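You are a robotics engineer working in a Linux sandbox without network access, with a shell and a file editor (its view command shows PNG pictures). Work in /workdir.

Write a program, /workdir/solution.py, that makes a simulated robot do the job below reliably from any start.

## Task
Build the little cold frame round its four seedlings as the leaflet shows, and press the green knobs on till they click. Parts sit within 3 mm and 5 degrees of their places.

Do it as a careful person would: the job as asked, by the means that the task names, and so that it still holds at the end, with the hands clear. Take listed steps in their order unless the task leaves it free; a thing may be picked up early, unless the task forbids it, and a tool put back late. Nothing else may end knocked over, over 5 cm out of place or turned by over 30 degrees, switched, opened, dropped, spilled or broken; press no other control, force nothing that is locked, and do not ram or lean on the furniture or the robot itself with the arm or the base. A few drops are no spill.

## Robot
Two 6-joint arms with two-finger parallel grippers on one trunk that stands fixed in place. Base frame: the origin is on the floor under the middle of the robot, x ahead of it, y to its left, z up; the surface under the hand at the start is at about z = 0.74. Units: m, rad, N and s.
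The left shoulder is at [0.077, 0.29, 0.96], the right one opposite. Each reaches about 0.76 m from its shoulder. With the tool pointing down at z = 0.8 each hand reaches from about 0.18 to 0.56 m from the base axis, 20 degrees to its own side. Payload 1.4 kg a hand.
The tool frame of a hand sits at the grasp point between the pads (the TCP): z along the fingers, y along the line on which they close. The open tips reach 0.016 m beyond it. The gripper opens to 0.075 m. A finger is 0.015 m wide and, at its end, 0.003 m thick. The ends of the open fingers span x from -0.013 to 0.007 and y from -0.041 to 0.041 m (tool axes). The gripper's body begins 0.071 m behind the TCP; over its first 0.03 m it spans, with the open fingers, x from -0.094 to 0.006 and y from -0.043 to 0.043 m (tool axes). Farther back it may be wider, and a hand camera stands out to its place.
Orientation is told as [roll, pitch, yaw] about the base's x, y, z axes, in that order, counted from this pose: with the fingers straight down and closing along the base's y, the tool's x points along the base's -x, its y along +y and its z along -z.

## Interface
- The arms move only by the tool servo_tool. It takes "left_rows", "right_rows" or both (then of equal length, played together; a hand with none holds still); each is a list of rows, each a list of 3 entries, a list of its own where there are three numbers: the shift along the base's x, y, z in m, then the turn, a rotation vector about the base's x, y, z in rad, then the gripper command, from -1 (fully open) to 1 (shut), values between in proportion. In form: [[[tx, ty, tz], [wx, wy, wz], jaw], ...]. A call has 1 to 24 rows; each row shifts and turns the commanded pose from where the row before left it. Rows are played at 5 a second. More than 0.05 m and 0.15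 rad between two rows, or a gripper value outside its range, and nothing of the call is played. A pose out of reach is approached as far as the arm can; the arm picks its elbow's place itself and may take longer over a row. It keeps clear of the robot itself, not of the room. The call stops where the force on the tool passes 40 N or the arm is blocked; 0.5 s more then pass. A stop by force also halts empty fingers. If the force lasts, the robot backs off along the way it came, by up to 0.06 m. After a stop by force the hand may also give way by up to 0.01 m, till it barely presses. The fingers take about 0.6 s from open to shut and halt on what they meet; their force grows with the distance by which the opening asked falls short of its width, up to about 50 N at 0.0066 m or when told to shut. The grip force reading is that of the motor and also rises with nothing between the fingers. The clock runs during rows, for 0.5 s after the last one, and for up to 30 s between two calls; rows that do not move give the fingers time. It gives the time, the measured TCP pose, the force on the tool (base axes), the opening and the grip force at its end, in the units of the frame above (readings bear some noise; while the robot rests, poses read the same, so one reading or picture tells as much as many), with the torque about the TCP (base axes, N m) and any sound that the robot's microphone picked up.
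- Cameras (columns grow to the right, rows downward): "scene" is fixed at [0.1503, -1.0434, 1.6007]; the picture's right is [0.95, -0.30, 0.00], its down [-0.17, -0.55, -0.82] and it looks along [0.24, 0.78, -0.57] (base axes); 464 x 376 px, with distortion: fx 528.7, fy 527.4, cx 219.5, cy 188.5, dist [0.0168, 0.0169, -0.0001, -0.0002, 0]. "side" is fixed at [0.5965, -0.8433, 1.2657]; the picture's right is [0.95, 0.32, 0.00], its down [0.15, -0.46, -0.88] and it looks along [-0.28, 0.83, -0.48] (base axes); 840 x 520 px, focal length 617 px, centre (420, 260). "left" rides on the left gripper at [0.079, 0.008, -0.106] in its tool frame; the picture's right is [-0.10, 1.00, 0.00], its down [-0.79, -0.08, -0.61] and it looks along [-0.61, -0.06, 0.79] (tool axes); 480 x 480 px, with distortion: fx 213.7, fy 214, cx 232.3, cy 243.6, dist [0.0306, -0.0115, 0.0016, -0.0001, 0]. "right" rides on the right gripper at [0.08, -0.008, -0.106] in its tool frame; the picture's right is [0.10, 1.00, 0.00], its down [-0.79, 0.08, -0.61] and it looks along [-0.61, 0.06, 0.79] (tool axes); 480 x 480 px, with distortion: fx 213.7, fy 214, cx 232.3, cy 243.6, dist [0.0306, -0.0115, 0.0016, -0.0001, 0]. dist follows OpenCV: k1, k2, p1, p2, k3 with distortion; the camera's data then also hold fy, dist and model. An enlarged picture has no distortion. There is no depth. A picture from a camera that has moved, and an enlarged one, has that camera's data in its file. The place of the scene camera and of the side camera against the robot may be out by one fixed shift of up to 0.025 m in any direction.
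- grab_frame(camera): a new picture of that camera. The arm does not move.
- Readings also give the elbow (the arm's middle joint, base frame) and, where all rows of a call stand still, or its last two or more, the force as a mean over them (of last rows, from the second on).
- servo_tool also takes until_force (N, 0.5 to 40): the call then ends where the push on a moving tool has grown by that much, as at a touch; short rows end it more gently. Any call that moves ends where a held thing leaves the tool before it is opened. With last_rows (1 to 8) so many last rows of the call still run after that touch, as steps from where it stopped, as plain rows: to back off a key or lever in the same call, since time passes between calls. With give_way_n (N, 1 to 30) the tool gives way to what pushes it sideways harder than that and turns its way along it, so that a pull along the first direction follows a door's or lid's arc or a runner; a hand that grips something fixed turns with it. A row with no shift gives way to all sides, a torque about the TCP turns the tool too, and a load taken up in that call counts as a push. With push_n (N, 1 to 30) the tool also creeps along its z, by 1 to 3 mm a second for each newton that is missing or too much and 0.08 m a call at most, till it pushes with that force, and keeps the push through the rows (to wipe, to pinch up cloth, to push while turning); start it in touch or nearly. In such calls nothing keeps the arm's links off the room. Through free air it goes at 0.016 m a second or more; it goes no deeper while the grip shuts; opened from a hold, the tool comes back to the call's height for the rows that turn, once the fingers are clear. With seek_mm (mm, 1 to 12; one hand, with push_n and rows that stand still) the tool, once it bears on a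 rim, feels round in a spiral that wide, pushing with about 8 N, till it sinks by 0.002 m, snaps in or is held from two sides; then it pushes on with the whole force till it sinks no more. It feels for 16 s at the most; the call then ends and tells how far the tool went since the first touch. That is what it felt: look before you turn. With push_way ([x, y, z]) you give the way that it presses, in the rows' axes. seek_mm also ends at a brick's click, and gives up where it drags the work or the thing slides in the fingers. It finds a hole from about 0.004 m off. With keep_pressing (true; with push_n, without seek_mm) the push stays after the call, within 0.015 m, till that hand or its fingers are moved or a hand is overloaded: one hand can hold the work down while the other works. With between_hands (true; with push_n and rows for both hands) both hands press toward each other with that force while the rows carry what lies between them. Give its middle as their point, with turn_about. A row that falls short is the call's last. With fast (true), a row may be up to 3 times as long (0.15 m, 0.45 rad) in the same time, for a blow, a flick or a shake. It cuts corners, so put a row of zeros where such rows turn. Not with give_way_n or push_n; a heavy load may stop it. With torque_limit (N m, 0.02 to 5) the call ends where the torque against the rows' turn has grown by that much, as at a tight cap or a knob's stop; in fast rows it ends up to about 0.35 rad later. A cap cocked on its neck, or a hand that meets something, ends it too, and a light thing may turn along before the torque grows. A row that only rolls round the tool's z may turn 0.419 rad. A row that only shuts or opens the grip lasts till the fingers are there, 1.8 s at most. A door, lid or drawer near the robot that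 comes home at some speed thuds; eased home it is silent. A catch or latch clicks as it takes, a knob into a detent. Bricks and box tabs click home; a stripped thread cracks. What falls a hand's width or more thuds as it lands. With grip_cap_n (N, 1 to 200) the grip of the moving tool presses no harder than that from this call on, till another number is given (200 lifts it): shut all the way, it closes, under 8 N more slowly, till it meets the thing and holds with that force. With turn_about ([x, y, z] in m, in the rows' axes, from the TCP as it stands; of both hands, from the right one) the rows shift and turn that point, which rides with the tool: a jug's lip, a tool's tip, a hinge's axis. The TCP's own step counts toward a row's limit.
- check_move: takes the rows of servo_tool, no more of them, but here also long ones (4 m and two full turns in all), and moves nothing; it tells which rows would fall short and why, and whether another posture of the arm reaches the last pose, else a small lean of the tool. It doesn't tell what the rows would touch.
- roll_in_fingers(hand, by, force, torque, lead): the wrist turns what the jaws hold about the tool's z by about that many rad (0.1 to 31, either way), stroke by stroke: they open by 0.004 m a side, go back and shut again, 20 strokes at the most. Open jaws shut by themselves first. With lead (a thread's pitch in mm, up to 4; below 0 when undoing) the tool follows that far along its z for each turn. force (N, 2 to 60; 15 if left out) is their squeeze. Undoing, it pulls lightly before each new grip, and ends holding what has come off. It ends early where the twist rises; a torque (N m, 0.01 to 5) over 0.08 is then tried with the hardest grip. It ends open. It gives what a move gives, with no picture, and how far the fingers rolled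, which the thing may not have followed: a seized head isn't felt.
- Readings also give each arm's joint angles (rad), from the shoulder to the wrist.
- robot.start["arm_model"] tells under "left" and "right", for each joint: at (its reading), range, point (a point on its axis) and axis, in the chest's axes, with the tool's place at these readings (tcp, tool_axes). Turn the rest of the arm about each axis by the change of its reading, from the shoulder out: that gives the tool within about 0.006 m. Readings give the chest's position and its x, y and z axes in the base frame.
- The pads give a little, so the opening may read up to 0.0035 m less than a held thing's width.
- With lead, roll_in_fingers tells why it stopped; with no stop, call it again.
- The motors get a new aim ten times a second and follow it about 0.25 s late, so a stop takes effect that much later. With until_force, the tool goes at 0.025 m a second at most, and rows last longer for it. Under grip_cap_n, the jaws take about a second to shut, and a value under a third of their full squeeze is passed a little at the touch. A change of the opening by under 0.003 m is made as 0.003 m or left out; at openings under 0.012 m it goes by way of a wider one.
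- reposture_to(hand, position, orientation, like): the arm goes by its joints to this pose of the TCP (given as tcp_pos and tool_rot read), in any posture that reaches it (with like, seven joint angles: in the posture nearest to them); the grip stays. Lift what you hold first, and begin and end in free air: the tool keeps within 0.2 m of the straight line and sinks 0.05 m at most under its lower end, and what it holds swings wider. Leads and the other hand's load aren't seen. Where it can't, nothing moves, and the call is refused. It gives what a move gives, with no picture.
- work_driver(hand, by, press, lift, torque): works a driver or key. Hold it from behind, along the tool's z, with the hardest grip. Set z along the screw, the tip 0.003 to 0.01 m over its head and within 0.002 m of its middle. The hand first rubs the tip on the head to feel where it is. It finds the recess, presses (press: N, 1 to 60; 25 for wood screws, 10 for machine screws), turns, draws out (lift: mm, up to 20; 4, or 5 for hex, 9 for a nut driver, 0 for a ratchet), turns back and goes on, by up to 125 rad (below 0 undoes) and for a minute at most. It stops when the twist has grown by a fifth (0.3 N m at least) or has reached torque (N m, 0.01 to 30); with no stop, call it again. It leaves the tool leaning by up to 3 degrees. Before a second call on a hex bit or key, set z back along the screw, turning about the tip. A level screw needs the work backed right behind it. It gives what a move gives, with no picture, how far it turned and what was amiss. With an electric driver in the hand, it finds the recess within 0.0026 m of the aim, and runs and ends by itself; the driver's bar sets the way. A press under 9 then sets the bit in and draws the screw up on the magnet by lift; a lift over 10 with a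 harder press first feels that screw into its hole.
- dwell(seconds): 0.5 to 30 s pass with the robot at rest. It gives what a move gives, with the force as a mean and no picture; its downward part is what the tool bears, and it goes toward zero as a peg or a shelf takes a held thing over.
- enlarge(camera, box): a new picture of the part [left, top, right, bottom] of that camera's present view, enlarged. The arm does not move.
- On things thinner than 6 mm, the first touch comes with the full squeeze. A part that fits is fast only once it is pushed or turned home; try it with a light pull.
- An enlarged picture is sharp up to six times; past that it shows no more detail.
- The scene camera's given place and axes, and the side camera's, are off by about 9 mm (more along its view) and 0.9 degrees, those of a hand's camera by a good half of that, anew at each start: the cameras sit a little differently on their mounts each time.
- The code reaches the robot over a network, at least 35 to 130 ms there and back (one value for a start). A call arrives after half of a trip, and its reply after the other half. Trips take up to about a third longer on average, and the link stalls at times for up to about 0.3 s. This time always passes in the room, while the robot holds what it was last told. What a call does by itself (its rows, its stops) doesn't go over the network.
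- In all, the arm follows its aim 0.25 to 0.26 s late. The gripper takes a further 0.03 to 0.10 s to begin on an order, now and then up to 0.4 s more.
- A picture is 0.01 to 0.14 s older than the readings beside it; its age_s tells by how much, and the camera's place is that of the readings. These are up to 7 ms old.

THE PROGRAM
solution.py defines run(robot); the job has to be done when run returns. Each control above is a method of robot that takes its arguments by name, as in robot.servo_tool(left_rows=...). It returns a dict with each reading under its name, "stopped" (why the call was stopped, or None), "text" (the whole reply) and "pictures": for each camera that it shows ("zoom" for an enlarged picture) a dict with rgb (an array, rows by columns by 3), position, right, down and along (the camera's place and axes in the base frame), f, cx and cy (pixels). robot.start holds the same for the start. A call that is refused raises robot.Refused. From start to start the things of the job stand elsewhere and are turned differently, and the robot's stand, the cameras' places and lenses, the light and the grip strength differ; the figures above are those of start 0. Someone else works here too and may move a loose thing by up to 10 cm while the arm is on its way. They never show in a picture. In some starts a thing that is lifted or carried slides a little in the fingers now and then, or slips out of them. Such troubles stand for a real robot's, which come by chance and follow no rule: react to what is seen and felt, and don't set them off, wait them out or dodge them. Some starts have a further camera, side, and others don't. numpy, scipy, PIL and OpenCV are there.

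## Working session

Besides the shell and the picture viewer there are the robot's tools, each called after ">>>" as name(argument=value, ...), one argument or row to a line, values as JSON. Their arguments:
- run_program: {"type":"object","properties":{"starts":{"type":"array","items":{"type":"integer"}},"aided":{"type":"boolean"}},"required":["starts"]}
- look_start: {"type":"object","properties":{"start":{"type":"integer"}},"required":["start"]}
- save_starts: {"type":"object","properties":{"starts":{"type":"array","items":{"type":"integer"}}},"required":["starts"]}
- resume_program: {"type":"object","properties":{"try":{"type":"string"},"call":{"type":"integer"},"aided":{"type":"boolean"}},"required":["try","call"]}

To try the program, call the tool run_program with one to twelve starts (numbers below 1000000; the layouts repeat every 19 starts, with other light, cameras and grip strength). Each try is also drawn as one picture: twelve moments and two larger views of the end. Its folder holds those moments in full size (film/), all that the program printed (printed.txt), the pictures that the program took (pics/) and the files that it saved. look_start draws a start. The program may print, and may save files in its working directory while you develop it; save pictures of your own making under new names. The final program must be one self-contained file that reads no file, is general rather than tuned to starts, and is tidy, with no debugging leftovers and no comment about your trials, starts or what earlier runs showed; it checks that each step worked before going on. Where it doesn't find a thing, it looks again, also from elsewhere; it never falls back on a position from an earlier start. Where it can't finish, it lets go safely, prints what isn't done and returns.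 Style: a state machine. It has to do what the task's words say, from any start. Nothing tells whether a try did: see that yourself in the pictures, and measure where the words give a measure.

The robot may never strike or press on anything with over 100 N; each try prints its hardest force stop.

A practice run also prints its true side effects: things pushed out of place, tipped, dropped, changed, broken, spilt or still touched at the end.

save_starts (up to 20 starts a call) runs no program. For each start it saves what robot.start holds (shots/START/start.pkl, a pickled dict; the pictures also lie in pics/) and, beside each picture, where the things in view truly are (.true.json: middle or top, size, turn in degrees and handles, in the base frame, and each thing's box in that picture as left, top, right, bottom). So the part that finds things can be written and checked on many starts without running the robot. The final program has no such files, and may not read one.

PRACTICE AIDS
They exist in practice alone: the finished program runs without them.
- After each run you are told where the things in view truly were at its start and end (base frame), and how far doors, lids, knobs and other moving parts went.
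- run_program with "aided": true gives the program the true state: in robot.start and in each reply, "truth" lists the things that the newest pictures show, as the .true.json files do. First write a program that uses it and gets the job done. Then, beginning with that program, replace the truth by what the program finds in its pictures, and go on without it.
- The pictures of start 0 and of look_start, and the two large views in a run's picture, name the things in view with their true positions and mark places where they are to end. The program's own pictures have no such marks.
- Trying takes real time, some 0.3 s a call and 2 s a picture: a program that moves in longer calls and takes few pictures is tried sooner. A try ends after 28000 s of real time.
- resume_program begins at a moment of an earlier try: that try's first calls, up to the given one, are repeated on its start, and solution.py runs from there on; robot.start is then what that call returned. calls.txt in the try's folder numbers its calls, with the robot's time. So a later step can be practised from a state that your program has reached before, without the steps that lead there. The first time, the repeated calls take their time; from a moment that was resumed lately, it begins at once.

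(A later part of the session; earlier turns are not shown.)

>>> run_program(
  starts=[158,159,160,161,162,163,164,165,166,167,168,169],
)

```text
start 158: the program ran to its end; ended at 960 s after 814 calls; force stops 0; side effects: none; picture: runs/065_start158/film.png
truly, at the start (base frame, m): frame base middle [0.388, -0.001, 0.751], turned 0.0 degrees; potted seedling middle [0.213, -0.123, 0.776], turned -90.0 degrees; potted seedling middle [0.268, -0.198, 0.776], turned -28.0 degrees; potted seedling middle [0.337, -0.159, 0.776], turned 89.0 degrees; potted seedling middle [0.377, -0.404, 0.776], turned -131.0 degrees; corner post middle [0.502, -0.158, 0.814], turned -167.0 degrees; corner post middle [0.514, -0.213, 0.814], turned 103.0 degrees; corner post middle [0.527, -0.267, 0.814], turned -167.0 degrees; corner post middle [0.539, -0.322, 0.814], turned 103.0 degrees; short pane middle [0.436, 0.29, 0.791], turned -101.0 degrees; short pane middle [0.476, 0.283, 0.791], turned -101.0 degrees; long pane middle [0.515, 0.275, 0.791], turned -101.0 degrees; long pane middle [0.554, 0.268, 0.791], turned -101.0 degrees; top frame middle [0.275, 0.28, 0.748], turned -90.0 degrees; frame lid middle [0.226, -0.394, 0.755], turned -163.0 degrees; frame lid middle [0.386, -0.261, 0.755], turned -67.0 degrees
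truly, at the end (base frame, m): frame base middle [0.388, -0.001, 0.751], turned 0.0 degrees; potted seedling middle [0.431, 0.029, 0.788], turned 120.0 degrees; potted seedling middle [0.431, -0.03, 0.788], turned -35.0 degrees; potted seedling middle [0.346, 0.028, 0.788], turned 44.0 degrees; potted seedling middle [0.347, -0.031, 0.788], turned -71.0 degrees; corner post middle [0.293, 0.064, 0.814], turned -91.0 degrees; corner post middle [0.483, 0.064, 0.814], turned 180.0 degrees; corner post middle [0.293, -0.066, 0.814], turned 0.0 degrees; corner post middle [0.483, -0.066, 0.814], turned 90.0 degrees; short pane middle [0.483, -0.001, 0.807], turned 90.0 degrees; short pane middle [0.293, -0.002, 0.807], turned 90.0 degrees; long pane middle [0.388, -0.066, 0.807], turned -180.0 degrees; long pane middle [0.388, 0.064, 0.807], turned -180.0 degrees; top frame middle [0.388, -0.001, 0.862], turned -180.0 degrees; frame lid middle [0.432, 0.0, 0.88], turned 0.0 degrees; frame lid middle [0.343, -0.002, 0.88], turned 0.0 degrees
115 grasp trouble: the pot is not where it should be
done {'pot': 4, 'post': 4, 'short pane': 2, 'long pane': 2, 'frame': 1, 'knob': 4, 'lid': 2} cpu 135 mem 663

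start 159: the program ran to its end; ended at 903 s after 788 calls; force stops 0; side effects: none; picture: runs/065_start159/film.png
truly, at the start (base frame, m): frame base middle [0.357, 0.051, 0.751], turned -84.0 degrees; potted seedling middle [0.224, -0.137, 0.776], turned 93.0 degrees; potted seedling middle [0.662, -0.294, 0.776], turned -33.0 degrees; potted seedling middle [0.393, -0.26, 0.776], turned -38.0 degrees; potted seedling middle [0.35, -0.405, 0.776], turned 34.0 degrees; corner post middle [0.502, -0.137, 0.814], turned 177.0 degrees; corner post middle [0.499, -0.193, 0.814], turned 87.0 degrees; corner post middle [0.496, -0.249, 0.814], turned 177.0 degrees; corner post middle [0.494, -0.305, 0.814], turned 87.0 degrees; short pane middle [0.434, 0.313, 0.791], turned -95.0 degrees; short pane middle [0.474, 0.31, 0.791], turned -95.0 degrees; long pane middle [0.514, 0.306, 0.791], turned -95.0 degrees; long pane middle [0.554, 0.303, 0.791], turned -95.0 degrees; top frame middle [0.298, 0.351, 0.748], turned -96.0 degrees; frame lid middle [0.363, -0.15, 0.755], turned -53.0 degrees; frame lid middle [0.261, -0.294, 0.755], turned -109.0 degrees
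truly, at the end (base frame, m): frame base middle [0.357, 0.051, 0.751], turned -84.0 degrees; potted seedling middle [0.383, 0.095, 0.788], turned 159.0 degrees; potted seedling middle [0.324, 0.091, 0.788], turned -26.0 degrees; potted seedling middle [0.332, 0.005, 0.788], turned -95.0 degrees; potted seedling middle [0.391, 0.011, 0.788], turned 40.0 degrees; corner post middle [0.432, -0.037, 0.814], turned 96.0 degrees; corner post middle [0.303, -0.051, 0.814], turned 7.0 degrees; corner post middle [0.283, 0.139, 0.814], turned -84.0 degrees; corner post middle [0.412, 0.152, 0.814], turned -175.0 degrees; short pane middle [0.368, -0.044, 0.807], turned -174.0 degrees; short pane middle [0.348, 0.145, 0.807], turned -174.0 degrees; long pane middle [0.422, 0.058, 0.807], turned 96.0 degrees; long pane middle [0.292, 0.045, 0.807], turned 96.0 degrees; top frame middle [0.357, 0.051, 0.862], turned -84.0 degrees; frame lid middle [0.361, 0.006, 0.88], turned -84.0 degrees; frame lid middle [0.352, 0.095, 0.88], turned -84.0 degrees
657 grasp trouble: the knob is not where it should be
done {'pot': 4, 'post': 4, 'short pane': 2, 'long pane': 2, 'frame': 1, 'knob': 4, 'lid': 2} cpu 131 mem 342

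start 160: the program ran to its end; ended at 1017 s after 942 calls; force stops 0; side effects: none; picture: runs/065_start160/film.png
truly, at the start (base frame, m): frame base middle [0.44, 0.17, 0.751], turned -90.0 degrees; potted seedling middle [0.281, -0.294, 0.776], turned 114.0 degrees; potted seedling middle [0.411, -0.307, 0.776], turned 103.0 degrees; potted seedling middle [0.58, 0.183, 0.776], turned -65.0 degrees; potted seedling middle [0.629, -0.28, 0.776], turned 132.0 degrees; corner post middle [0.525, -0.054, 0.814], turned 164.0 degrees; corner post middle [0.51, -0.108, 0.814], turned 74.0 degrees; corner post middle [0.495, -0.162, 0.814], turned 164.0 degrees; corner post middle [0.48, -0.216, 0.814], turned 74.0 degrees; short pane middle [0.475, 0.482, 0.791], turned -95.0 degrees; short pane middle [0.515, 0.479, 0.791], turned -95.0 degrees; long pane middle [0.555, 0.475, 0.791], turned -95.0 degrees; long pane middle [0.594, 0.472, 0.791], turned -95.0 degrees; top frame middle [0.348, 0.446, 0.748], turned -89.0 degrees; frame lid middle [0.31, -0.027, 0.755], turned 22.0 degrees; frame lid middle [0.327, -0.176, 0.755], turned -10.0 degrees
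truly, at the end (base frame, m): frame base middle [0.44, 0.17, 0.751], turned -90.0 degrees; potted seedling middle [0.41, 0.213, 0.788], turned 99.0 degrees; potted seedling middle [0.411, 0.129, 0.788], turned -152.0 degrees; potted seedling middle [0.47, 0.211, 0.788], turned -54.0 degrees; potted seedling middle [0.471, 0.129, 0.788], turned -137.0 degrees; corner post middle [0.505, 0.075, 0.814], turned 91.0 degrees; corner post middle [0.375, 0.075, 0.814], turned 0.0 degrees; corner post middle [0.376, 0.265, 0.814], turned -90.0 degrees; corner post middle [0.505, 0.265, 0.814], turned -180.0 degrees; short pane middle [0.44, 0.074, 0.807], turned -180.0 degrees; short pane middle [0.44, 0.265, 0.807], turned -180.0 degrees; long pane middle [0.505, 0.17, 0.807], turned 90.0 degrees; long pane middle [0.375, 0.169, 0.807], turned 90.0 degrees; top frame middle [0.44, 0.17, 0.862], turned -90.0 degrees; frame lid middle [0.44, 0.124, 0.88], turned 90.0 degrees; frame lid middle [0.439, 0.214, 0.88], turned 90.0 degrees
done {'pot': 4, 'post': 4, 'short pane': 2, 'long pane': 2, 'frame': 1, 'knob': 4, 'lid': 2} cpu 158 mem 413

start 161: the program ran to its end; ended at 1054 s after 957 calls; force stops 0; side effects: none; picture: runs/065_start161/film.png
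truly, at the start (base frame, m): frame base middle [0.459, 0.136, 0.751], turned -89.0 degrees; potted seedling middle [0.618, 0.076, 0.776], turned 178.0 degrees; potted seedling middle [0.741, -0.093, 0.776], turned -166.0 degrees; potted seedling middle [0.471, -0.355, 0.776], turned -17.0 degrees; potted seedling middle [0.441, -0.262, 0.776], turned -74.0 degrees; corner post middle [0.546, -0.071, 0.814], turned 177.0 degrees; corner post middle [0.543, -0.127, 0.814], turned 87.0 degrees; corner post middle [0.54, -0.183, 0.814], turned 177.0 degrees; corner post middle [0.537, -0.239, 0.814], turned 87.0 degrees; short pane middle [0.478, 0.379, 0.791], turned -89.0 degrees; short pane middle [0.518, 0.379, 0.791], turned -89.0 degrees; long pane middle [0.558, 0.38, 0.791], turned -89.0 degrees; long pane middle [0.598, 0.38, 0.791], turned -89.0 degrees; top frame middle [0.343, 0.401, 0.748], turned -99.0 degrees; frame lid middle [0.345, -0.07, 0.755], turned -99.0 degrees; frame lid middle [0.322, -0.183, 0.755], turned -82.0 degrees
truly, at the end (base frame, m): frame base middle [0.459, 0.136, 0.751], turned -89.0 degrees; potted seedling middle [0.489, 0.178, 0.788], turned 134.0 degrees; potted seedling middle [0.428, 0.179, 0.788], turned -153.0 degrees; potted seedling middle [0.431, 0.094, 0.788], turned 40.0 degrees; potted seedling middle [0.492, 0.095, 0.788], turned -58.0 degrees; corner post middle [0.522, 0.233, 0.814], turned -178.0 degrees; corner post middle [0.526, 0.043, 0.814], turned 90.0 degrees; corner post middle [0.392, 0.23, 0.814], turned -89.0 degrees; corner post middle [0.396, 0.04, 0.814], turned 1.0 degrees; short pane middle [0.461, 0.042, 0.807], turned -179.0 degrees; short pane middle [0.458, 0.231, 0.807], turned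 -179.0 degrees; long pane middle [0.394, 0.135, 0.807], turned 91.0 degrees; long pane middle [0.524, 0.137, 0.807], turned 91.0 degrees; top frame middle [0.459, 0.136, 0.862], turned -89.0 degrees; frame lid middle [0.458, 0.181, 0.88], turned -89.0 degrees; frame lid middle [0.461, 0.091, 0.88], turned -89.0 degrees
done {'pot': 4, 'post': 4, 'short pane': 2, 'long pane': 2, 'frame': 1, 'knob': 4, 'lid': 2} cpu 140 mem 498

start 162: the program ran to its end; ended at 1103 s after 889 calls; force stops 0; side effects: none; picture: runs/065_start162/film.png
truly, at the start (base frame, m): frame base middle [0.456, 0.16, 0.751], turned 82.0 degrees; potted seedling middle [0.404, -0.264, 0.776], turned -26.0 degrees; potted seedling middle [0.564, -0.281, 0.776], turned 167.0 degrees; potted seedling middle [0.31, -0.348, 0.776], turned 0.0 degrees; potted seedling middle [0.305, -0.219, 0.776], turned -28.0 degrees; corner post middle [0.559, -0.009, 0.814], turned -178.0 degrees; corner post middle [0.561, -0.065, 0.814], turned 92.0 degrees; corner post middle [0.563, -0.121, 0.814], turned -178.0 degrees; corner post middle [0.564, -0.177, 0.814], turned 92.0 degrees; short pane middle [0.502, 0.417, 0.791], turned -82.0 degrees; short pane middle [0.541, 0.423, 0.791], turned -82.0 degrees; long pane middle [0.581, 0.429, 0.791], turned -82.0 degrees; long pane middle [0.621, 0.435, 0.791], turned -82.0 degrees; top frame middle [0.357, 0.461, 0.748], turned 76.0 degrees; frame lid middle [0.347, -0.035, 0.755], turned -92.0 degrees; frame lid middle [0.391, -0.128, 0.755], turned -84.0 degrees
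truly, at the end (base frame, m): frame base middle [0.445, 0.153, 0.751], turned 88.0 degrees; potted seedling middle [0.474, 0.108, 0.788], turned 77.0 degrees; potted seedling middle [0.414, 0.111, 0.788], turned -166.0 degrees; potted seedling middle [0.417, 0.197, 0.788], turned -2.0 degrees; potted seedling middle [0.477, 0.194, 0.788], turned -61.0 degrees; corner post middle [0.514, 0.245, 0.814], turned 178.0 degrees; corner post middle [0.506, 0.056, 0.814], turned 88.0 degrees; corner post middle [0.384, 0.25, 0.814], turned -92.0 degrees; corner post middle [0.377, 0.06, 0.814], turned -2.0 degrees; short pane middle [0.442, 0.058, 0.807], turned 178.0 degrees; short pane middle [0.45, 0.247, 0.807], turned 178.0 degrees; long pane middle [0.51, 0.15, 0.807], turned 88.0 degrees; long pane middle [0.38, 0.154, 0.807], turned 88.0 degrees; top frame middle [0.445, 0.153, 0.862], turned 88.0 degrees; frame lid middle [0.448, 0.197, 0.88], turned -92.0 degrees; frame lid middle [0.444, 0.109, 0.88], turned -92.0 degrees
756 carry trouble: the left arm was stopped on its way: stopped in row 4 (left hand): the held thing left the tool; the commanded pose is now the measured one
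818 grasp trouble: the lid is not where it should be
done {'pot': 4, 'post': 4, 'short pane': 2, 'long pane': 2, 'frame': 1, 'knob': 4, 'lid': 2} cpu 183 mem 390

start 163: the program ran to its end; ended at 889 s after 765 calls; force stops 0; side effects: none; picture: runs/065_start163/film.png
truly, at the start (base frame, m): frame base middle [0.402, 0.148, 0.751], turned 2.0 degrees; potted seedling middle [0.49, 0.009, 0.776], turned -110.0 degrees; potted seedling middle [0.748, -0.264, 0.776], turned -77.0 degrees; potted seedling middle [0.467, -0.395, 0.776], turned -51.0 degrees; potted seedling middle [0.282, -0.283, 0.776], turned 165.0 degrees; corner post middle [0.487, -0.09, 0.814], turned -172.0 degrees; corner post middle [0.495, -0.146, 0.814], turned 98.0 degrees; corner post middle [0.502, -0.201, 0.814], turned -172.0 degrees; corner post middle [0.51, -0.256, 0.814], turned 98.0 degrees; short pane middle [0.491, 0.4, 0.791], turned -101.0 degrees; short pane middle [0.53, 0.392, 0.791], turned -101.0 degrees; long pane middle [0.569, 0.385, 0.791], turned -101.0 degrees; long pane middle [0.609, 0.377, 0.791], turned -101.0 degrees; top frame middle [0.35, 0.399, 0.748], turned -84.0 degrees; frame lid middle [0.386, -0.276, 0.755], turned 93.0 degrees; frame lid middle [0.34, -0.122, 0.755], turned -72.0 degrees
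truly, at the end (base frame, m): frame base middle [0.402, 0.148, 0.751], turned 2.0 degrees; potted seedling middle [0.441, 0.179, 0.788], turned -124.0 degrees; potted seedling middle [0.446, 0.119, 0.788], turned 14.0 degrees; potted seedling middle [0.361, 0.116, 0.788], turned 27.0 degrees; potted seedling middle [0.36, 0.178, 0.788], turned -58.0 degrees; corner post middle [0.495, 0.216, 0.814], turned -178.0 degrees; corner post middle [0.499, 0.086, 0.814], turned 92.0 degrees; corner post middle [0.305, 0.209, 0.814], turned -88.0 degrees; corner post middle [0.31, 0.079, 0.814], turned 2.0 degrees; short pane middle [0.497, 0.151, 0.807], turned 92.0 degrees; short pane middle [0.308, 0.144, 0.807], turned 92.0 degrees; long pane middle [0.405, 0.083, 0.807], turned -178.0 degrees; long pane middle [0.401, 0.212, 0.807], turned -178.0 degrees; top frame middle [0.402, 0.147, 0.862], turned -178.0 degrees; frame lid middle [0.357, 0.145, 0.88], turned -178.0 degrees; frame lid middle [0.446, 0.149, 0.88], turned 2.0 degrees
done {'pot': 4, 'post': 4, 'short pane': 2, 'long pane': 2, 'frame': 1, 'knob': 4, 'lid': 2} cpu 129 mem 302

start 164: the program ran to its end; ended at 1124 s after 944 calls; force stops 0; side effects: none; picture: runs/065_start164/film.png
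truly, at the start (base frame, m): frame base middle [0.448, 0.042, 0.751], turned -2.0 degrees; potted seedling middle [0.63, -0.011, 0.776], turned 107.0 degrees; potted seedling middle [0.452, -0.379, 0.776], turned -97.0 degrees; potted seedling middle [0.533, -0.456, 0.776], turned -111.0 degrees; potted seedling middle [0.373, -0.46, 0.776], turned -58.0 degrees; corner post middle [0.511, -0.139, 0.814], turned -150.0 degrees; corner post middle [0.54, -0.188, 0.814], turned 120.0 degrees; corner post middle [0.568, -0.236, 0.814], turned -150.0 degrees; corner post middle [0.596, -0.284, 0.814], turned 120.0 degrees; short pane middle [0.51, 0.319, 0.791], turned -93.0 degrees; short pane middle [0.55, 0.317, 0.791], turned -93.0 degrees; long pane middle [0.59, 0.315, 0.791], turned -93.0 degrees; long pane middle [0.63, 0.312, 0.791], turned -93.0 degrees; top frame middle [0.372, 0.338, 0.748], turned -89.0 degrees; frame lid middle [0.344, -0.178, 0.755], turned -73.0 degrees; frame lid middle [0.345, -0.297, 0.755], turned -83.0 degrees
truly, at the end (base frame, m): frame base middle [0.439, 0.039, 0.751], turned 5.0 degrees; potted seedling middle [0.395, 0.066, 0.788], turned 83.0 degrees; potted seedling middle [0.479, 0.073, 0.788], turned -77.0 degrees; potted seedling middle [0.4, 0.005, 0.788], turned -47.0 degrees; potted seedling middle [0.485, 0.013, 0.788], turned 7.0 degrees; corner post middle [0.527, 0.112, 0.814], turned -174.0 degrees; corner post middle [0.35, -0.035, 0.814], turned 5.0 degrees; corner post middle [0.338, 0.095, 0.814], turned -84.0 degrees; corner post middle [0.539, -0.017, 0.814], turned 95.0 degrees; short pane middle [0.534, 0.047, 0.807], turned 95.0 degrees; short pane middle [0.344, 0.03, 0.807], turned 95.0 degrees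; long pane middle [0.433, 0.103, 0.807], turned -175.0 degrees; long pane middle [0.445, -0.026, 0.807], turned -175.0 degrees; top frame middle [0.439, 0.039, 0.862], turned -175.0 degrees; frame lid middle [0.483, 0.043, 0.88], turned 6.0 degrees; frame lid middle [0.395, 0.034, 0.88], turned 5.0 degrees
85 grasp trouble: the knob is not where it should be
656 grasp trouble: the lift of the frame was stopped: stopped in row 2 (left hand): the held thing left the tool; the commanded pose is now the measured one
done {'pot': 4, 'post': 4, 'short pane': 2, 'long pane': 2, 'frame': 1, 'knob': 4, 'lid': 2} cpu 186 mem 539

start 165: the program ran to its end; ended at 1297 s after 1134 calls; force stops 0; side effects: none; picture: runs/065_start165/film.png
truly, at the start (base frame, m): frame base middle [0.49, 0.07, 0.751], turned -90.0 degrees; potted seedling middle [0.643, 0.119, 0.776], turned -116.0 degrees; potted seedling middle [0.513, -0.332, 0.776], turned 133.0 degrees; potted seedling middle [0.5, -0.095, 0.776], turned 61.0 degrees; potted seedling middle [0.412, -0.395, 0.776], turned 104.0 degrees; corner post middle [0.599, -0.12, 0.814], turned -175.0 degrees; corner post middle [0.604, -0.176, 0.814], turned 95.0 degrees; corner post middle [0.609, -0.232, 0.814], turned -175.0 degrees; corner post middle [0.614, -0.288, 0.814], turned 95.0 degrees; short pane middle [0.544, 0.353, 0.791], turned -82.0 degrees; short pane middle [0.584, 0.359, 0.791], turned -82.0 degrees; long pane middle [0.623, 0.364, 0.791], turned -82.0 degrees; long pane middle [0.663, 0.37, 0.791], turned -82.0 degrees; top frame middle [0.409, 0.366, 0.748], turned -91.0 degrees; frame lid middle [0.359, -0.125, 0.755], turned -82.0 degrees; frame lid middle [0.383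, -0.25, 0.755], turned -142.0 degrees
truly, at the end (base frame, m): frame base middle [0.459, 0.063, 0.751], turned -90.0 degrees; potted seedling middle [0.489, 0.02, 0.788], turned 133.0 degrees; potted seedling middle [0.429, 0.02, 0.788], turned 162.0 degrees; potted seedling middle [0.49, 0.104, 0.788], turned 1.0 degrees; potted seedling middle [0.431, 0.105, 0.788], turned -54.0 degrees; corner post middle [0.524, 0.157, 0.814], turned -180.0 degrees; corner post middle [0.393, -0.032, 0.814], turned 0.0 degrees; corner post middle [0.395, 0.158, 0.814], turned -90.0 degrees; corner post middle [0.523, -0.033, 0.814], turned 90.0 degrees; short pane middle [0.458, -0.032, 0.807], turned 0.0 degrees; short pane middle [0.459, 0.158, 0.807], turned 0.0 degrees; long pane middle [0.393, 0.063, 0.807], turned -90.0 degrees; long pane middle [0.524, 0.062, 0.807], turned -90.0 degrees; top frame middle [0.459, 0.062, 0.862], turned -90.0 degrees; frame lid middle [0.458, 0.106, 0.88], turned -90.0 degrees; frame lid middle [0.458, 0.017, 0.88], turned -90.0 degrees
108 grasp trouble: the lift of the pot was stopped: stopped in row 4 (right hand): the held thing left the tool; the commanded pose is now the measured one
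111 insert trouble: the pot is not where it should be
119 verify trouble: the pot is not where it should be
276 grasp trouble: the lift of the pot was stopped: stopped in row 4 (left hand): the held thing left the tool; the commanded pose is now the measured one
982 grasp trouble: the knob is not where it should be
done {'pot': 4, 'post': 4, 'short pane': 2, 'long pane': 2, 'frame': 1, 'knob': 4, 'lid': 2} cpu 205 mem 564

start 166: the program ran to its end; ended at 690 s after 446 calls; force stops 0; side effects: frame pot on the floor; frame knob on the floor; picture: runs/065_start166/film.png
truly, at the start (base frame, m): frame base middle [0.446, 0.173, 0.751], turned -88.0 degrees; potted seedling middle [0.678, -0.044, 0.776], turned 73.0 degrees; potted seedling middle [0.602, 0.117, 0.776], turned 134.0 degrees; potted seedling middle [0.297, -0.264, 0.776], turned 179.0 degrees; potted seedling middle [0.466, -0.242, 0.776], turned 81.0 degrees; corner post middle [0.531, 0.007, 0.814], turned 179.0 degrees; corner post middle [0.53, -0.049, 0.814], turned 89.0 degrees; corner post middle [0.529, -0.105, 0.814], turned 179.0 degrees; corner post middle [0.529, -0.161, 0.814], turned 89.0 degrees; short pane middle [0.484, 0.454, 0.791], turned -90.0 degrees; short pane middle [0.524, 0.455, 0.791], turned -90.0 degrees; long pane middle [0.564, 0.455, 0.791], turned -90.0 degrees; long pane middle [0.604, 0.455, 0.791], turned -90.0 degrees; top frame middle [0.348, 0.449, 0.748], turned -92.0 degrees; frame lid middle [0.386, -0.017, 0.755], turned -100.0 degrees; frame lid middle [0.304, -0.141, 0.755], turned 97.0 degrees
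truly, at the end (base frame, m): frame base middle [0.446, 0.173, 0.751], turned -88.0 degrees; potted seedling middle [0.678, -0.044, 0.776], turned 73.0 degrees; potted seedling middle [0.602, 0.117, 0.776], turned 134.0 degrees; potted seedling middle [0.466, -0.242, 0.776], turned 81.0 degrees; corner post middle [0.531, 0.007, 0.814], turned 179.0 degrees; corner post middle [0.53, -0.049, 0.814], turned 89.0 degrees; corner post middle [0.529, -0.105, 0.814], turned 179.0 degrees; corner post middle [0.529, -0.161, 0.814], turned 89.0 degrees; short pane middle [0.484, 0.454, 0.791], turned -90.0 degrees; short pane middle [0.524, 0.455, 0.791], turned -90.0 degrees; long pane middle [0.564, 0.455, 0.791], turned -90.0 degrees; long pane middle [0.604, 0.455, 0.791], turned -90.0 degrees; top frame middle [0.348, 0.449, 0.748], turned -92.0 degrees; frame lid middle [0.386, -0.017, 0.755], turned -100.0 degrees; frame lid middle [0.304, -0.141, 0.755], turned 97.0 degrees; corner knob middle [0.135, 0.258, 0.01], turned 152.0 degrees
75 carry trouble: the left arm was stopped on its way: stopped in row 15 (left hand): the held thing left the tool; the commanded pose is now the measured one
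86 verify trouble: the pot is not where it should be
120 survey trouble: a pot is not to be found
157 survey trouble: a pot is not to be found
198 survey trouble: a pot is not to be found
239 survey trouble: a pot is not to be found
280 survey trouble: a pot is not to be found
321 survey trouble: a pot is not to be found
362 survey trouble: a pot is not to be found
403 survey trouble: a pot is not to be found
444 survey trouble: a pot is not to be found
Stopped, since a pot is not to be found.
Not done: 4 x pot, 4 x post, 2 x short pane, 2 x long pane, 1 x frame, 4 x knob, 2 x lid.
done {'pot': 0, 'post': 0, 'short pane': 0, 'long pane': 0, 'frame': 0, 'knob': 0, 'lid': 0} cpu 89 mem 1426

start 167: the program ran to its end; ended at 1007 s after 954 calls; force stops 0; side effects: none; picture: runs/065_start167/film.png
truly, at the start (base frame, m): frame base middle [0.434, 0.161, 0.751], turned -83.0 degrees; potted seedling middle [0.752, -0.027, 0.776], turned -171.0 degrees; potted seedling middle [0.453, -0.103, 0.776], turned -23.0 degrees; potted seedling middle [0.427, -0.193, 0.776], turned -155.0 degrees; potted seedling middle [0.391, -0.326, 0.776], turned 97.0 degrees; corner post middle [0.543, -0.02, 0.814], turned 175.0 degrees; corner post middle [0.538, -0.076, 0.814], turned 85.0 degrees; corner post middle [0.534, -0.132, 0.814], turned 175.0 degrees; corner post middle [0.529, -0.187, 0.814], turned 85.0 degrees; short pane middle [0.496, 0.446, 0.791], turned -81.0 degrees; short pane middle [0.536, 0.452, 0.791], turned -81.0 degrees; long pane middle [0.575, 0.459, 0.791], turned -81.0 degrees; long pane middle [0.615, 0.465, 0.791], turned -81.0 degrees; top frame middle [0.355, 0.484, 0.748], turned -93.0 degrees; frame lid middle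 [0.317, -0.03, 0.755], turned -91.0 degrees; frame lid middle [0.302, -0.171, 0.755], turned -82.0 degrees
truly, at the end (base frame, m): frame base middle [0.434, 0.161, 0.751], turned -83.0 degrees; potted seedling middle [0.4, 0.2, 0.788], turned -139.0 degrees; potted seedling middle [0.457, 0.205, 0.788], turned -62.0 degrees; potted seedling middle [0.409, 0.115, 0.788], turned -104.0 degrees; potted seedling middle [0.468, 0.123, 0.788], turned 89.0 degrees; corner post middle [0.487, 0.263, 0.814], turned -173.0 degrees; corner post middle [0.51, 0.074, 0.814], turned 96.0 degrees; corner post middle [0.358, 0.247, 0.814], turned -84.0 degrees; corner post middle [0.381, 0.058, 0.814], turned 6.0 degrees; short pane middle [0.445, 0.066, 0.807], turned -173.0 degrees; short pane middle [0.423, 0.254, 0.807], turned -173.0 degrees; long pane middle [0.499, 0.168, 0.807], turned 97.0 degrees; long pane middle [0.37, 0.152, 0.807], turned 97.0 degrees; top frame middle [0.434, 0.16, 0.862], turned -83.0 degrees; frame lid middle [0.429, 0.204, 0.88], turned -83.0 degrees; frame lid middle [0.439, 0.117, 0.88], turned -83.0 degrees
done {'pot': 4, 'post': 4, 'short pane': 2, 'long pane': 2, 'frame': 1, 'knob': 4, 'lid': 2} cpu 161 mem 429

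start 168: the program ran to its end; ended at 1222 s after 1085 calls; force stops 0; side effects: none; picture: runs/065_start168/film.png
truly, at the start (base frame, m): frame base middle [0.429, 0.036, 0.751], turned -177.0 degrees; potted seedling middle [0.402, -0.134, 0.776], turned -78.0 degrees; potted seedling middle [0.371, -0.323, 0.776], turned -18.0 degrees; potted seedling middle [0.369, -0.226, 0.776], turned 72.0 degrees; potted seedling middle [0.259, -0.411, 0.776], turned 162.0 degrees; corner post middle [0.514, -0.116, 0.814], turned 179.0 degrees; corner post middle [0.513, -0.172, 0.814], turned 89.0 degrees; corner post middle [0.512, -0.228, 0.814], turned 179.0 degrees; corner post middle [0.511, -0.284, 0.814], turned 89.0 degrees; short pane middle [0.432, 0.255, 0.791], turned -92.0 degrees; short pane middle [0.472, 0.254, 0.791], turned -92.0 degrees; long pane middle [0.511, 0.252, 0.791], turned -92.0 degrees; long pane middle [0.551, 0.251, 0.791], turned -92.0 degrees; top frame middle [0.309, 0.309, 0.748], turned -88.0 degrees; frame lid middle [0.268, -0.123, 0.755], turned 84.0 degrees; frame lid middle [0.268, -0.228, 0.755], turned -96.0 degrees
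truly, at the end (base frame, m): frame base middle [0.429, 0.036, 0.751], turned -177.0 degrees; potted seedling middle [0.388, 0.004, 0.788], turned 0.0 degrees; potted seedling middle [0.385, 0.063, 0.788], turned -30.0 degrees; potted seedling middle [0.473, 0.008, 0.788], turned 76.0 degrees; potted seedling middle [0.469, 0.069, 0.788], turned -45.0 degrees; corner post middle [0.52, 0.107, 0.814], turned -177.0 degrees; corner post middle [0.338, -0.035, 0.814], turned 3.0 degrees; corner post middle [0.33, 0.096, 0.814], turned -86.0 degrees; corner post middle [0.528, -0.023, 0.814], turned 93.0 degrees; short pane middle [0.524, 0.042, 0.807], turned -86.0 degrees; short pane middle [0.334, 0.031, 0.807], turned -87.0 degrees; long pane middle [0.433, -0.029, 0.807], turned 4.0 degrees; long pane middle [0.426, 0.102, 0.807], turned 3.0 degrees; top frame middle [0.429, 0.036, 0.862], turned -177.0 degrees; frame lid middle [0.473, 0.039, 0.88], turned 3.0 degrees; frame lid middle [0.385, 0.034, 0.88], turned 3.0 degrees
601 grasp trouble: the knob is not where it should be
853 grasp trouble: the left hand does not get round the knob
909 grasp trouble: the left hand does not get round the knob
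done {'pot': 4, 'post': 4, 'short pane': 2, 'long pane': 2, 'frame': 1, 'knob': 4, 'lid': 2} cpu 178 mem 576

start 169: the program ran to its end; ended at 1155 s after 1075 calls; force stops 0; side effects: none; picture: runs/065_start169/film.png
truly, at the start (base frame, m): frame base middle [0.489, 0.064, 0.751], turned -89.0 degrees; potted seedling middle [0.554, -0.385, 0.776], turned -47.0 degrees; potted seedling middle [0.461, -0.32, 0.776], turned -139.0 degrees; potted seedling middle [0.665, 0.059, 0.776], turned -13.0 degrees; potted seedling middle [0.37, -0.325, 0.776], turned -151.0 degrees; corner post middle [0.599, -0.104, 0.814], turned -172.0 degrees; corner post middle [0.607, -0.159, 0.814], turned 98.0 degrees; corner post middle [0.614, -0.215, 0.814], turned -172.0 degrees; corner post middle [0.622, -0.27, 0.814], turned 98.0 degrees; short pane middle [0.524, 0.274, 0.791], turned -73.0 degrees; short pane middle [0.562, 0.285, 0.791], turned -73.0 degrees; long pane middle [0.601, 0.297, 0.791], turned -73.0 degrees; long pane middle [0.639, 0.308, 0.791], turned -73.0 degrees; top frame middle [0.382, 0.368, 0.748], turned -95.0 degrees; frame lid middle [0.413, -0.125, 0.755], turned -77.0 degrees; frame lid middle [0.361, -0.227, 0.755], turned -94.0 degrees
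truly, at the end (base frame, m): frame base middle [0.469, 0.066, 0.751], turned -81.0 degrees; potted seedling middle [0.445, 0.019, 0.788], turned -9.0 degrees; potted seedling middle [0.433, 0.105, 0.788], turned -85.0 degrees; potted seedling middle [0.493, 0.112, 0.788], turned -79.0 degrees; potted seedling middle [0.505, 0.028, 0.788], turned -173.0 degrees; corner post middle [0.519, 0.17, 0.814], turned -170.0 degrees; corner post middle [0.419, -0.037, 0.814], turned 8.0 degrees; corner post middle [0.39, 0.15, 0.814], turned -81.0 degrees; corner post middle [0.548, -0.018, 0.814], turned 99.0 degrees; short pane middle [0.484, -0.028, 0.807], turned 8.0 degrees; short pane middle [0.455, 0.16, 0.807], turned 8.0 degrees; long pane middle [0.405, 0.057, 0.807], turned -81.0 degrees; long pane middle [0.534, 0.075, 0.807], turned -82.0 degrees; top frame middle [0.469, 0.066, 0.862], turned -81.0 degrees; frame lid middle [0.475, 0.022, 0.88], turned -82.0 degrees; frame lid middle [0.462, 0.109, 0.88], turned -82.0 degrees
done {'pot': 4, 'post': 4, 'short pane': 2, 'long pane': 2, 'frame': 1, 'knob': 4, 'lid': 2} cpu 177 mem 523
```

```bash
cd /workdir/dev; for s in 158 159 160 161 162 163 164 165 167 168 169; do echo -n "$s:$(grep -c "snap" ../runs/065_start$s/trace.txt)/$(grep -c "pop" ../runs/065_start$s/trace.txt) "; done; for s in 158 159 160 161 162 163 164 167 169; do rm -rf ../runs/065_start$s/{pics,fits,film}; done; echo; awk '$1>=62 && $1<=90' ../runs/065_start166/trace.txt | cut -c1-195 | sed 's/{.until_force.: \([0-9]*\)}/u\1/' | grep -v "check_rack"; echo; awk '$1>=100 && $1<=122' ../runs/065_start165/trace.txt | cut -c1-195 | sed 's/{.until_force.: \([0-9]*\)}/u\1/' | grep -v "check_rack"
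```

```text
158:4/0 159:4/0 160:4/0 161:4/0 162:4/0 163:4/0 164:4/0 165:4/0 167:4/0 168:4/0 169:4/0 
  64   91.4 STATE choose mem 235
  64   91.4 STATE grasp left pot [ 293.73 -265.42  740.  ] to [471. 216. 752.] tilt 40
  67  105.1   fit 20 sight pot [0.81] hand 0.6/0.3 pot 1.0/0.2
  68  108.5     l 4 rows u12 at [291.8, -269.5, 797.5] F [-0.9, 0.8, 0.0] w 61.7 g 0.0  
  69  109.2     l 1 rows u12 at [291.4, -270.8, 796.5] F [-0.3, 2.1, 0.2] w 61.7 g 0.1  
  70  110.0     l 1 rows u12 at [291.3, -271.2, 796.8] F [0.1, -0.4, -0.1] w 61.7 g 0.1  
  71  110.0   fit 21 sight pot [0.81] hand 0.4/0.1 pot 0.2/0.0
  72  112.0     l 1 rows {'grip_cap_n': 10} at [291.5, -271.5, 794.6] F [-0.2, -1.7, 1.5] w 44.1 g 12.9  
  73  113.4 STATE carry
  74  113.4   fit 22 carry pot [0.59] pot 2.9/0.3
  75  117.8     l 15 rows {} at [469.7, 217.1, 881.1] F [-1.1, 0.7, -1.0] w 25.0 g 0.0 stopped in row 15 (left hand): the held thing left the tool; the commanded  [('heard', 'thud, thud, thud, th
  75  117.8 TROUBLE the left arm was stopped on its way: stopped in row 15 (left hand): the held thing left the tool; the commanded pose is now the measured one
  75  117.8 STATE recover
  76  118.5     l 1 rows {} at [469.8, 216.8, 881.1] F [0.3, 0.1, 0.6] w 13.0 g 0.1  
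  76  118.5 STATE release
  77  119.5     l 1 rows {} at [469.8, 216.7, 881.1] F [0.7, 0.5, -0.4] w 52.0 g 0.2  
  78  120.7 STATE verify
  80  120.7   fit 23 measure pot [0.11 0.89] base 0.8/0.1 hand 1.6/0.4 hand 0.6/0.2 pot 1.0/0.6
  80  120.7       off [0. 0. 0.] [ 0.  0. -0.] miss 0.0
  83  122.8   fit 24 measure pot [0.17 0.9 ] base 0.4/0.2 hand 0.5/0.2 hand 0.3/0.1 pot 1.2/2.3
  83  122.8       off [0. 0. 0.] [0. 0. 0.] miss 0.0
  86  124.8   fit 25 measure pot [0.13 0.88] base 1.4/0.2 hand 1.4/0.4 hand 0.6/0.1 pot 1.5/0.9
  86  124.8       off [0. 0. 0.] [ 0.  0. -0.] miss 0.0
  86  124.8 TROUBLE the pot is not where it should be
  86  124.8 STATE recover
  87  125.7     l 1 rows {} at [435.8, 271.7, 892.7] F [0.9, 0.0, 0.1] w 52.0 g 0.0  
  88  126.5     l 1 rows {} at [435.9, 272.2, 893.2] F [1.7, -0.6, 0.1] w 62.0 g 0.0  
  89  127.6 STATE choose mem 235
  89  127.6 STATE survey

 101  148.3   fit 25 sight pot [0.73] hand 0.6/0.2 pot 0.8/0.1
 102  151.6     r 4 rows u12 at [411.4, -397.5, 784.3] F [-0.8, 1.2, 0.3] w 62.1 g 0.1  
 103  152.4     r 1 rows u12 at [413.0, -396.5, 784.1] F [-1.0, 0.5, 0.3] w 62.1 g 0.0  
 104  153.2     r 1 rows u12 at [413.2, -397.1, 782.5] F [-0.6, 0.7, 0.9] w 62.1 g 0.0  
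 105  153.9     r 1 rows u12 at [413.3, -396.1, 782.5] F [-0.6, 0.9, 0.3] w 62.1 g 0.1  
 106  153.9   fit 26 sight pot [0.74] hand 0.2/0.1 pot 0.3/0.0
 107  156.5     r 1 rows {'grip_cap_n': 10} at [412.8, -395.9, 782.5] F [-0.4, 0.1, 0.6] w 44.5 g 11.9  
 108  158.2     r 4 rows {} at [413.1, -396.1, 840.1] F [0.1, 0.1, -0.9] w 35.6 g 0.0 stopped in row 4 (right hand): the held thing left the tool; the commanded  
 108  158.2 TROUBLE the lift of the pot was stopped: stopped in row 4 (right hand): the held thing left the tool; the commanded pose is now the measured one
 108  158.2 STATE recover
 109  158.9     r 1 rows {} at [413.0, -396.0, 839.9] F [0.4, 0.3, 1.1] w 23.8 g 0.1  
 109  158.9 STATE carry
 110  158.9   fit 27 carry pot [0.13] pot 2.2/4.5
 111  160.0 STATE insert
 111  160.0 TROUBLE the pot is not where it should be
 111  160.0 STATE recover
 112  160.8     r 1 rows {} at [413.2, -395.6, 841.3] F [0.9, 0.2, -1.1] w 0.0 g 0.0  
 112  160.8 STATE release
 113  162.0     r 1 rows {} at [413.2, -395.7, 841.2] F [-0.1, -0.6, -1.6] w 51.3 g 0.0  
 114  163.1 STATE verify
 115  163.1   fit 28 measure pot [0.05] hand 2.6/0.3 pot 1.0/1.3
 115  163.1       off [0. 0. 0.] [ 0.  0. -0.] miss 0.0
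 117  164.8   fit 29 measure pot [0.06] hand 3.8/0.5 pot 1.3/0.1
 117  164.8       off [0. 0. 0.] [ 0.  0. -0.] miss 0.0
 119  166.5   fit 30 measure pot [0.16] hand 3.8/0.5 pot 1.6/0.4
 119  166.5       off [0. 0. 0.] [ 0.  0. -0.] miss 0.0
 119  166.5 TROUBLE the pot is not where it should be
 119  166.5 STATE recover
 120  167.4     r 1 rows {} at [353.7, -375.9, 852.1] F [1.5, -1.4, 0.7] w 51.3 g 0.1  
 121  168.3     r 1 rows {} at [353.1, -375.9, 851.8] F [0.1, 1.4, -0.2] w 62.3 g 0.1  
 122  169.5 STATE choose mem 564
 122  169.5 STATE survey
```

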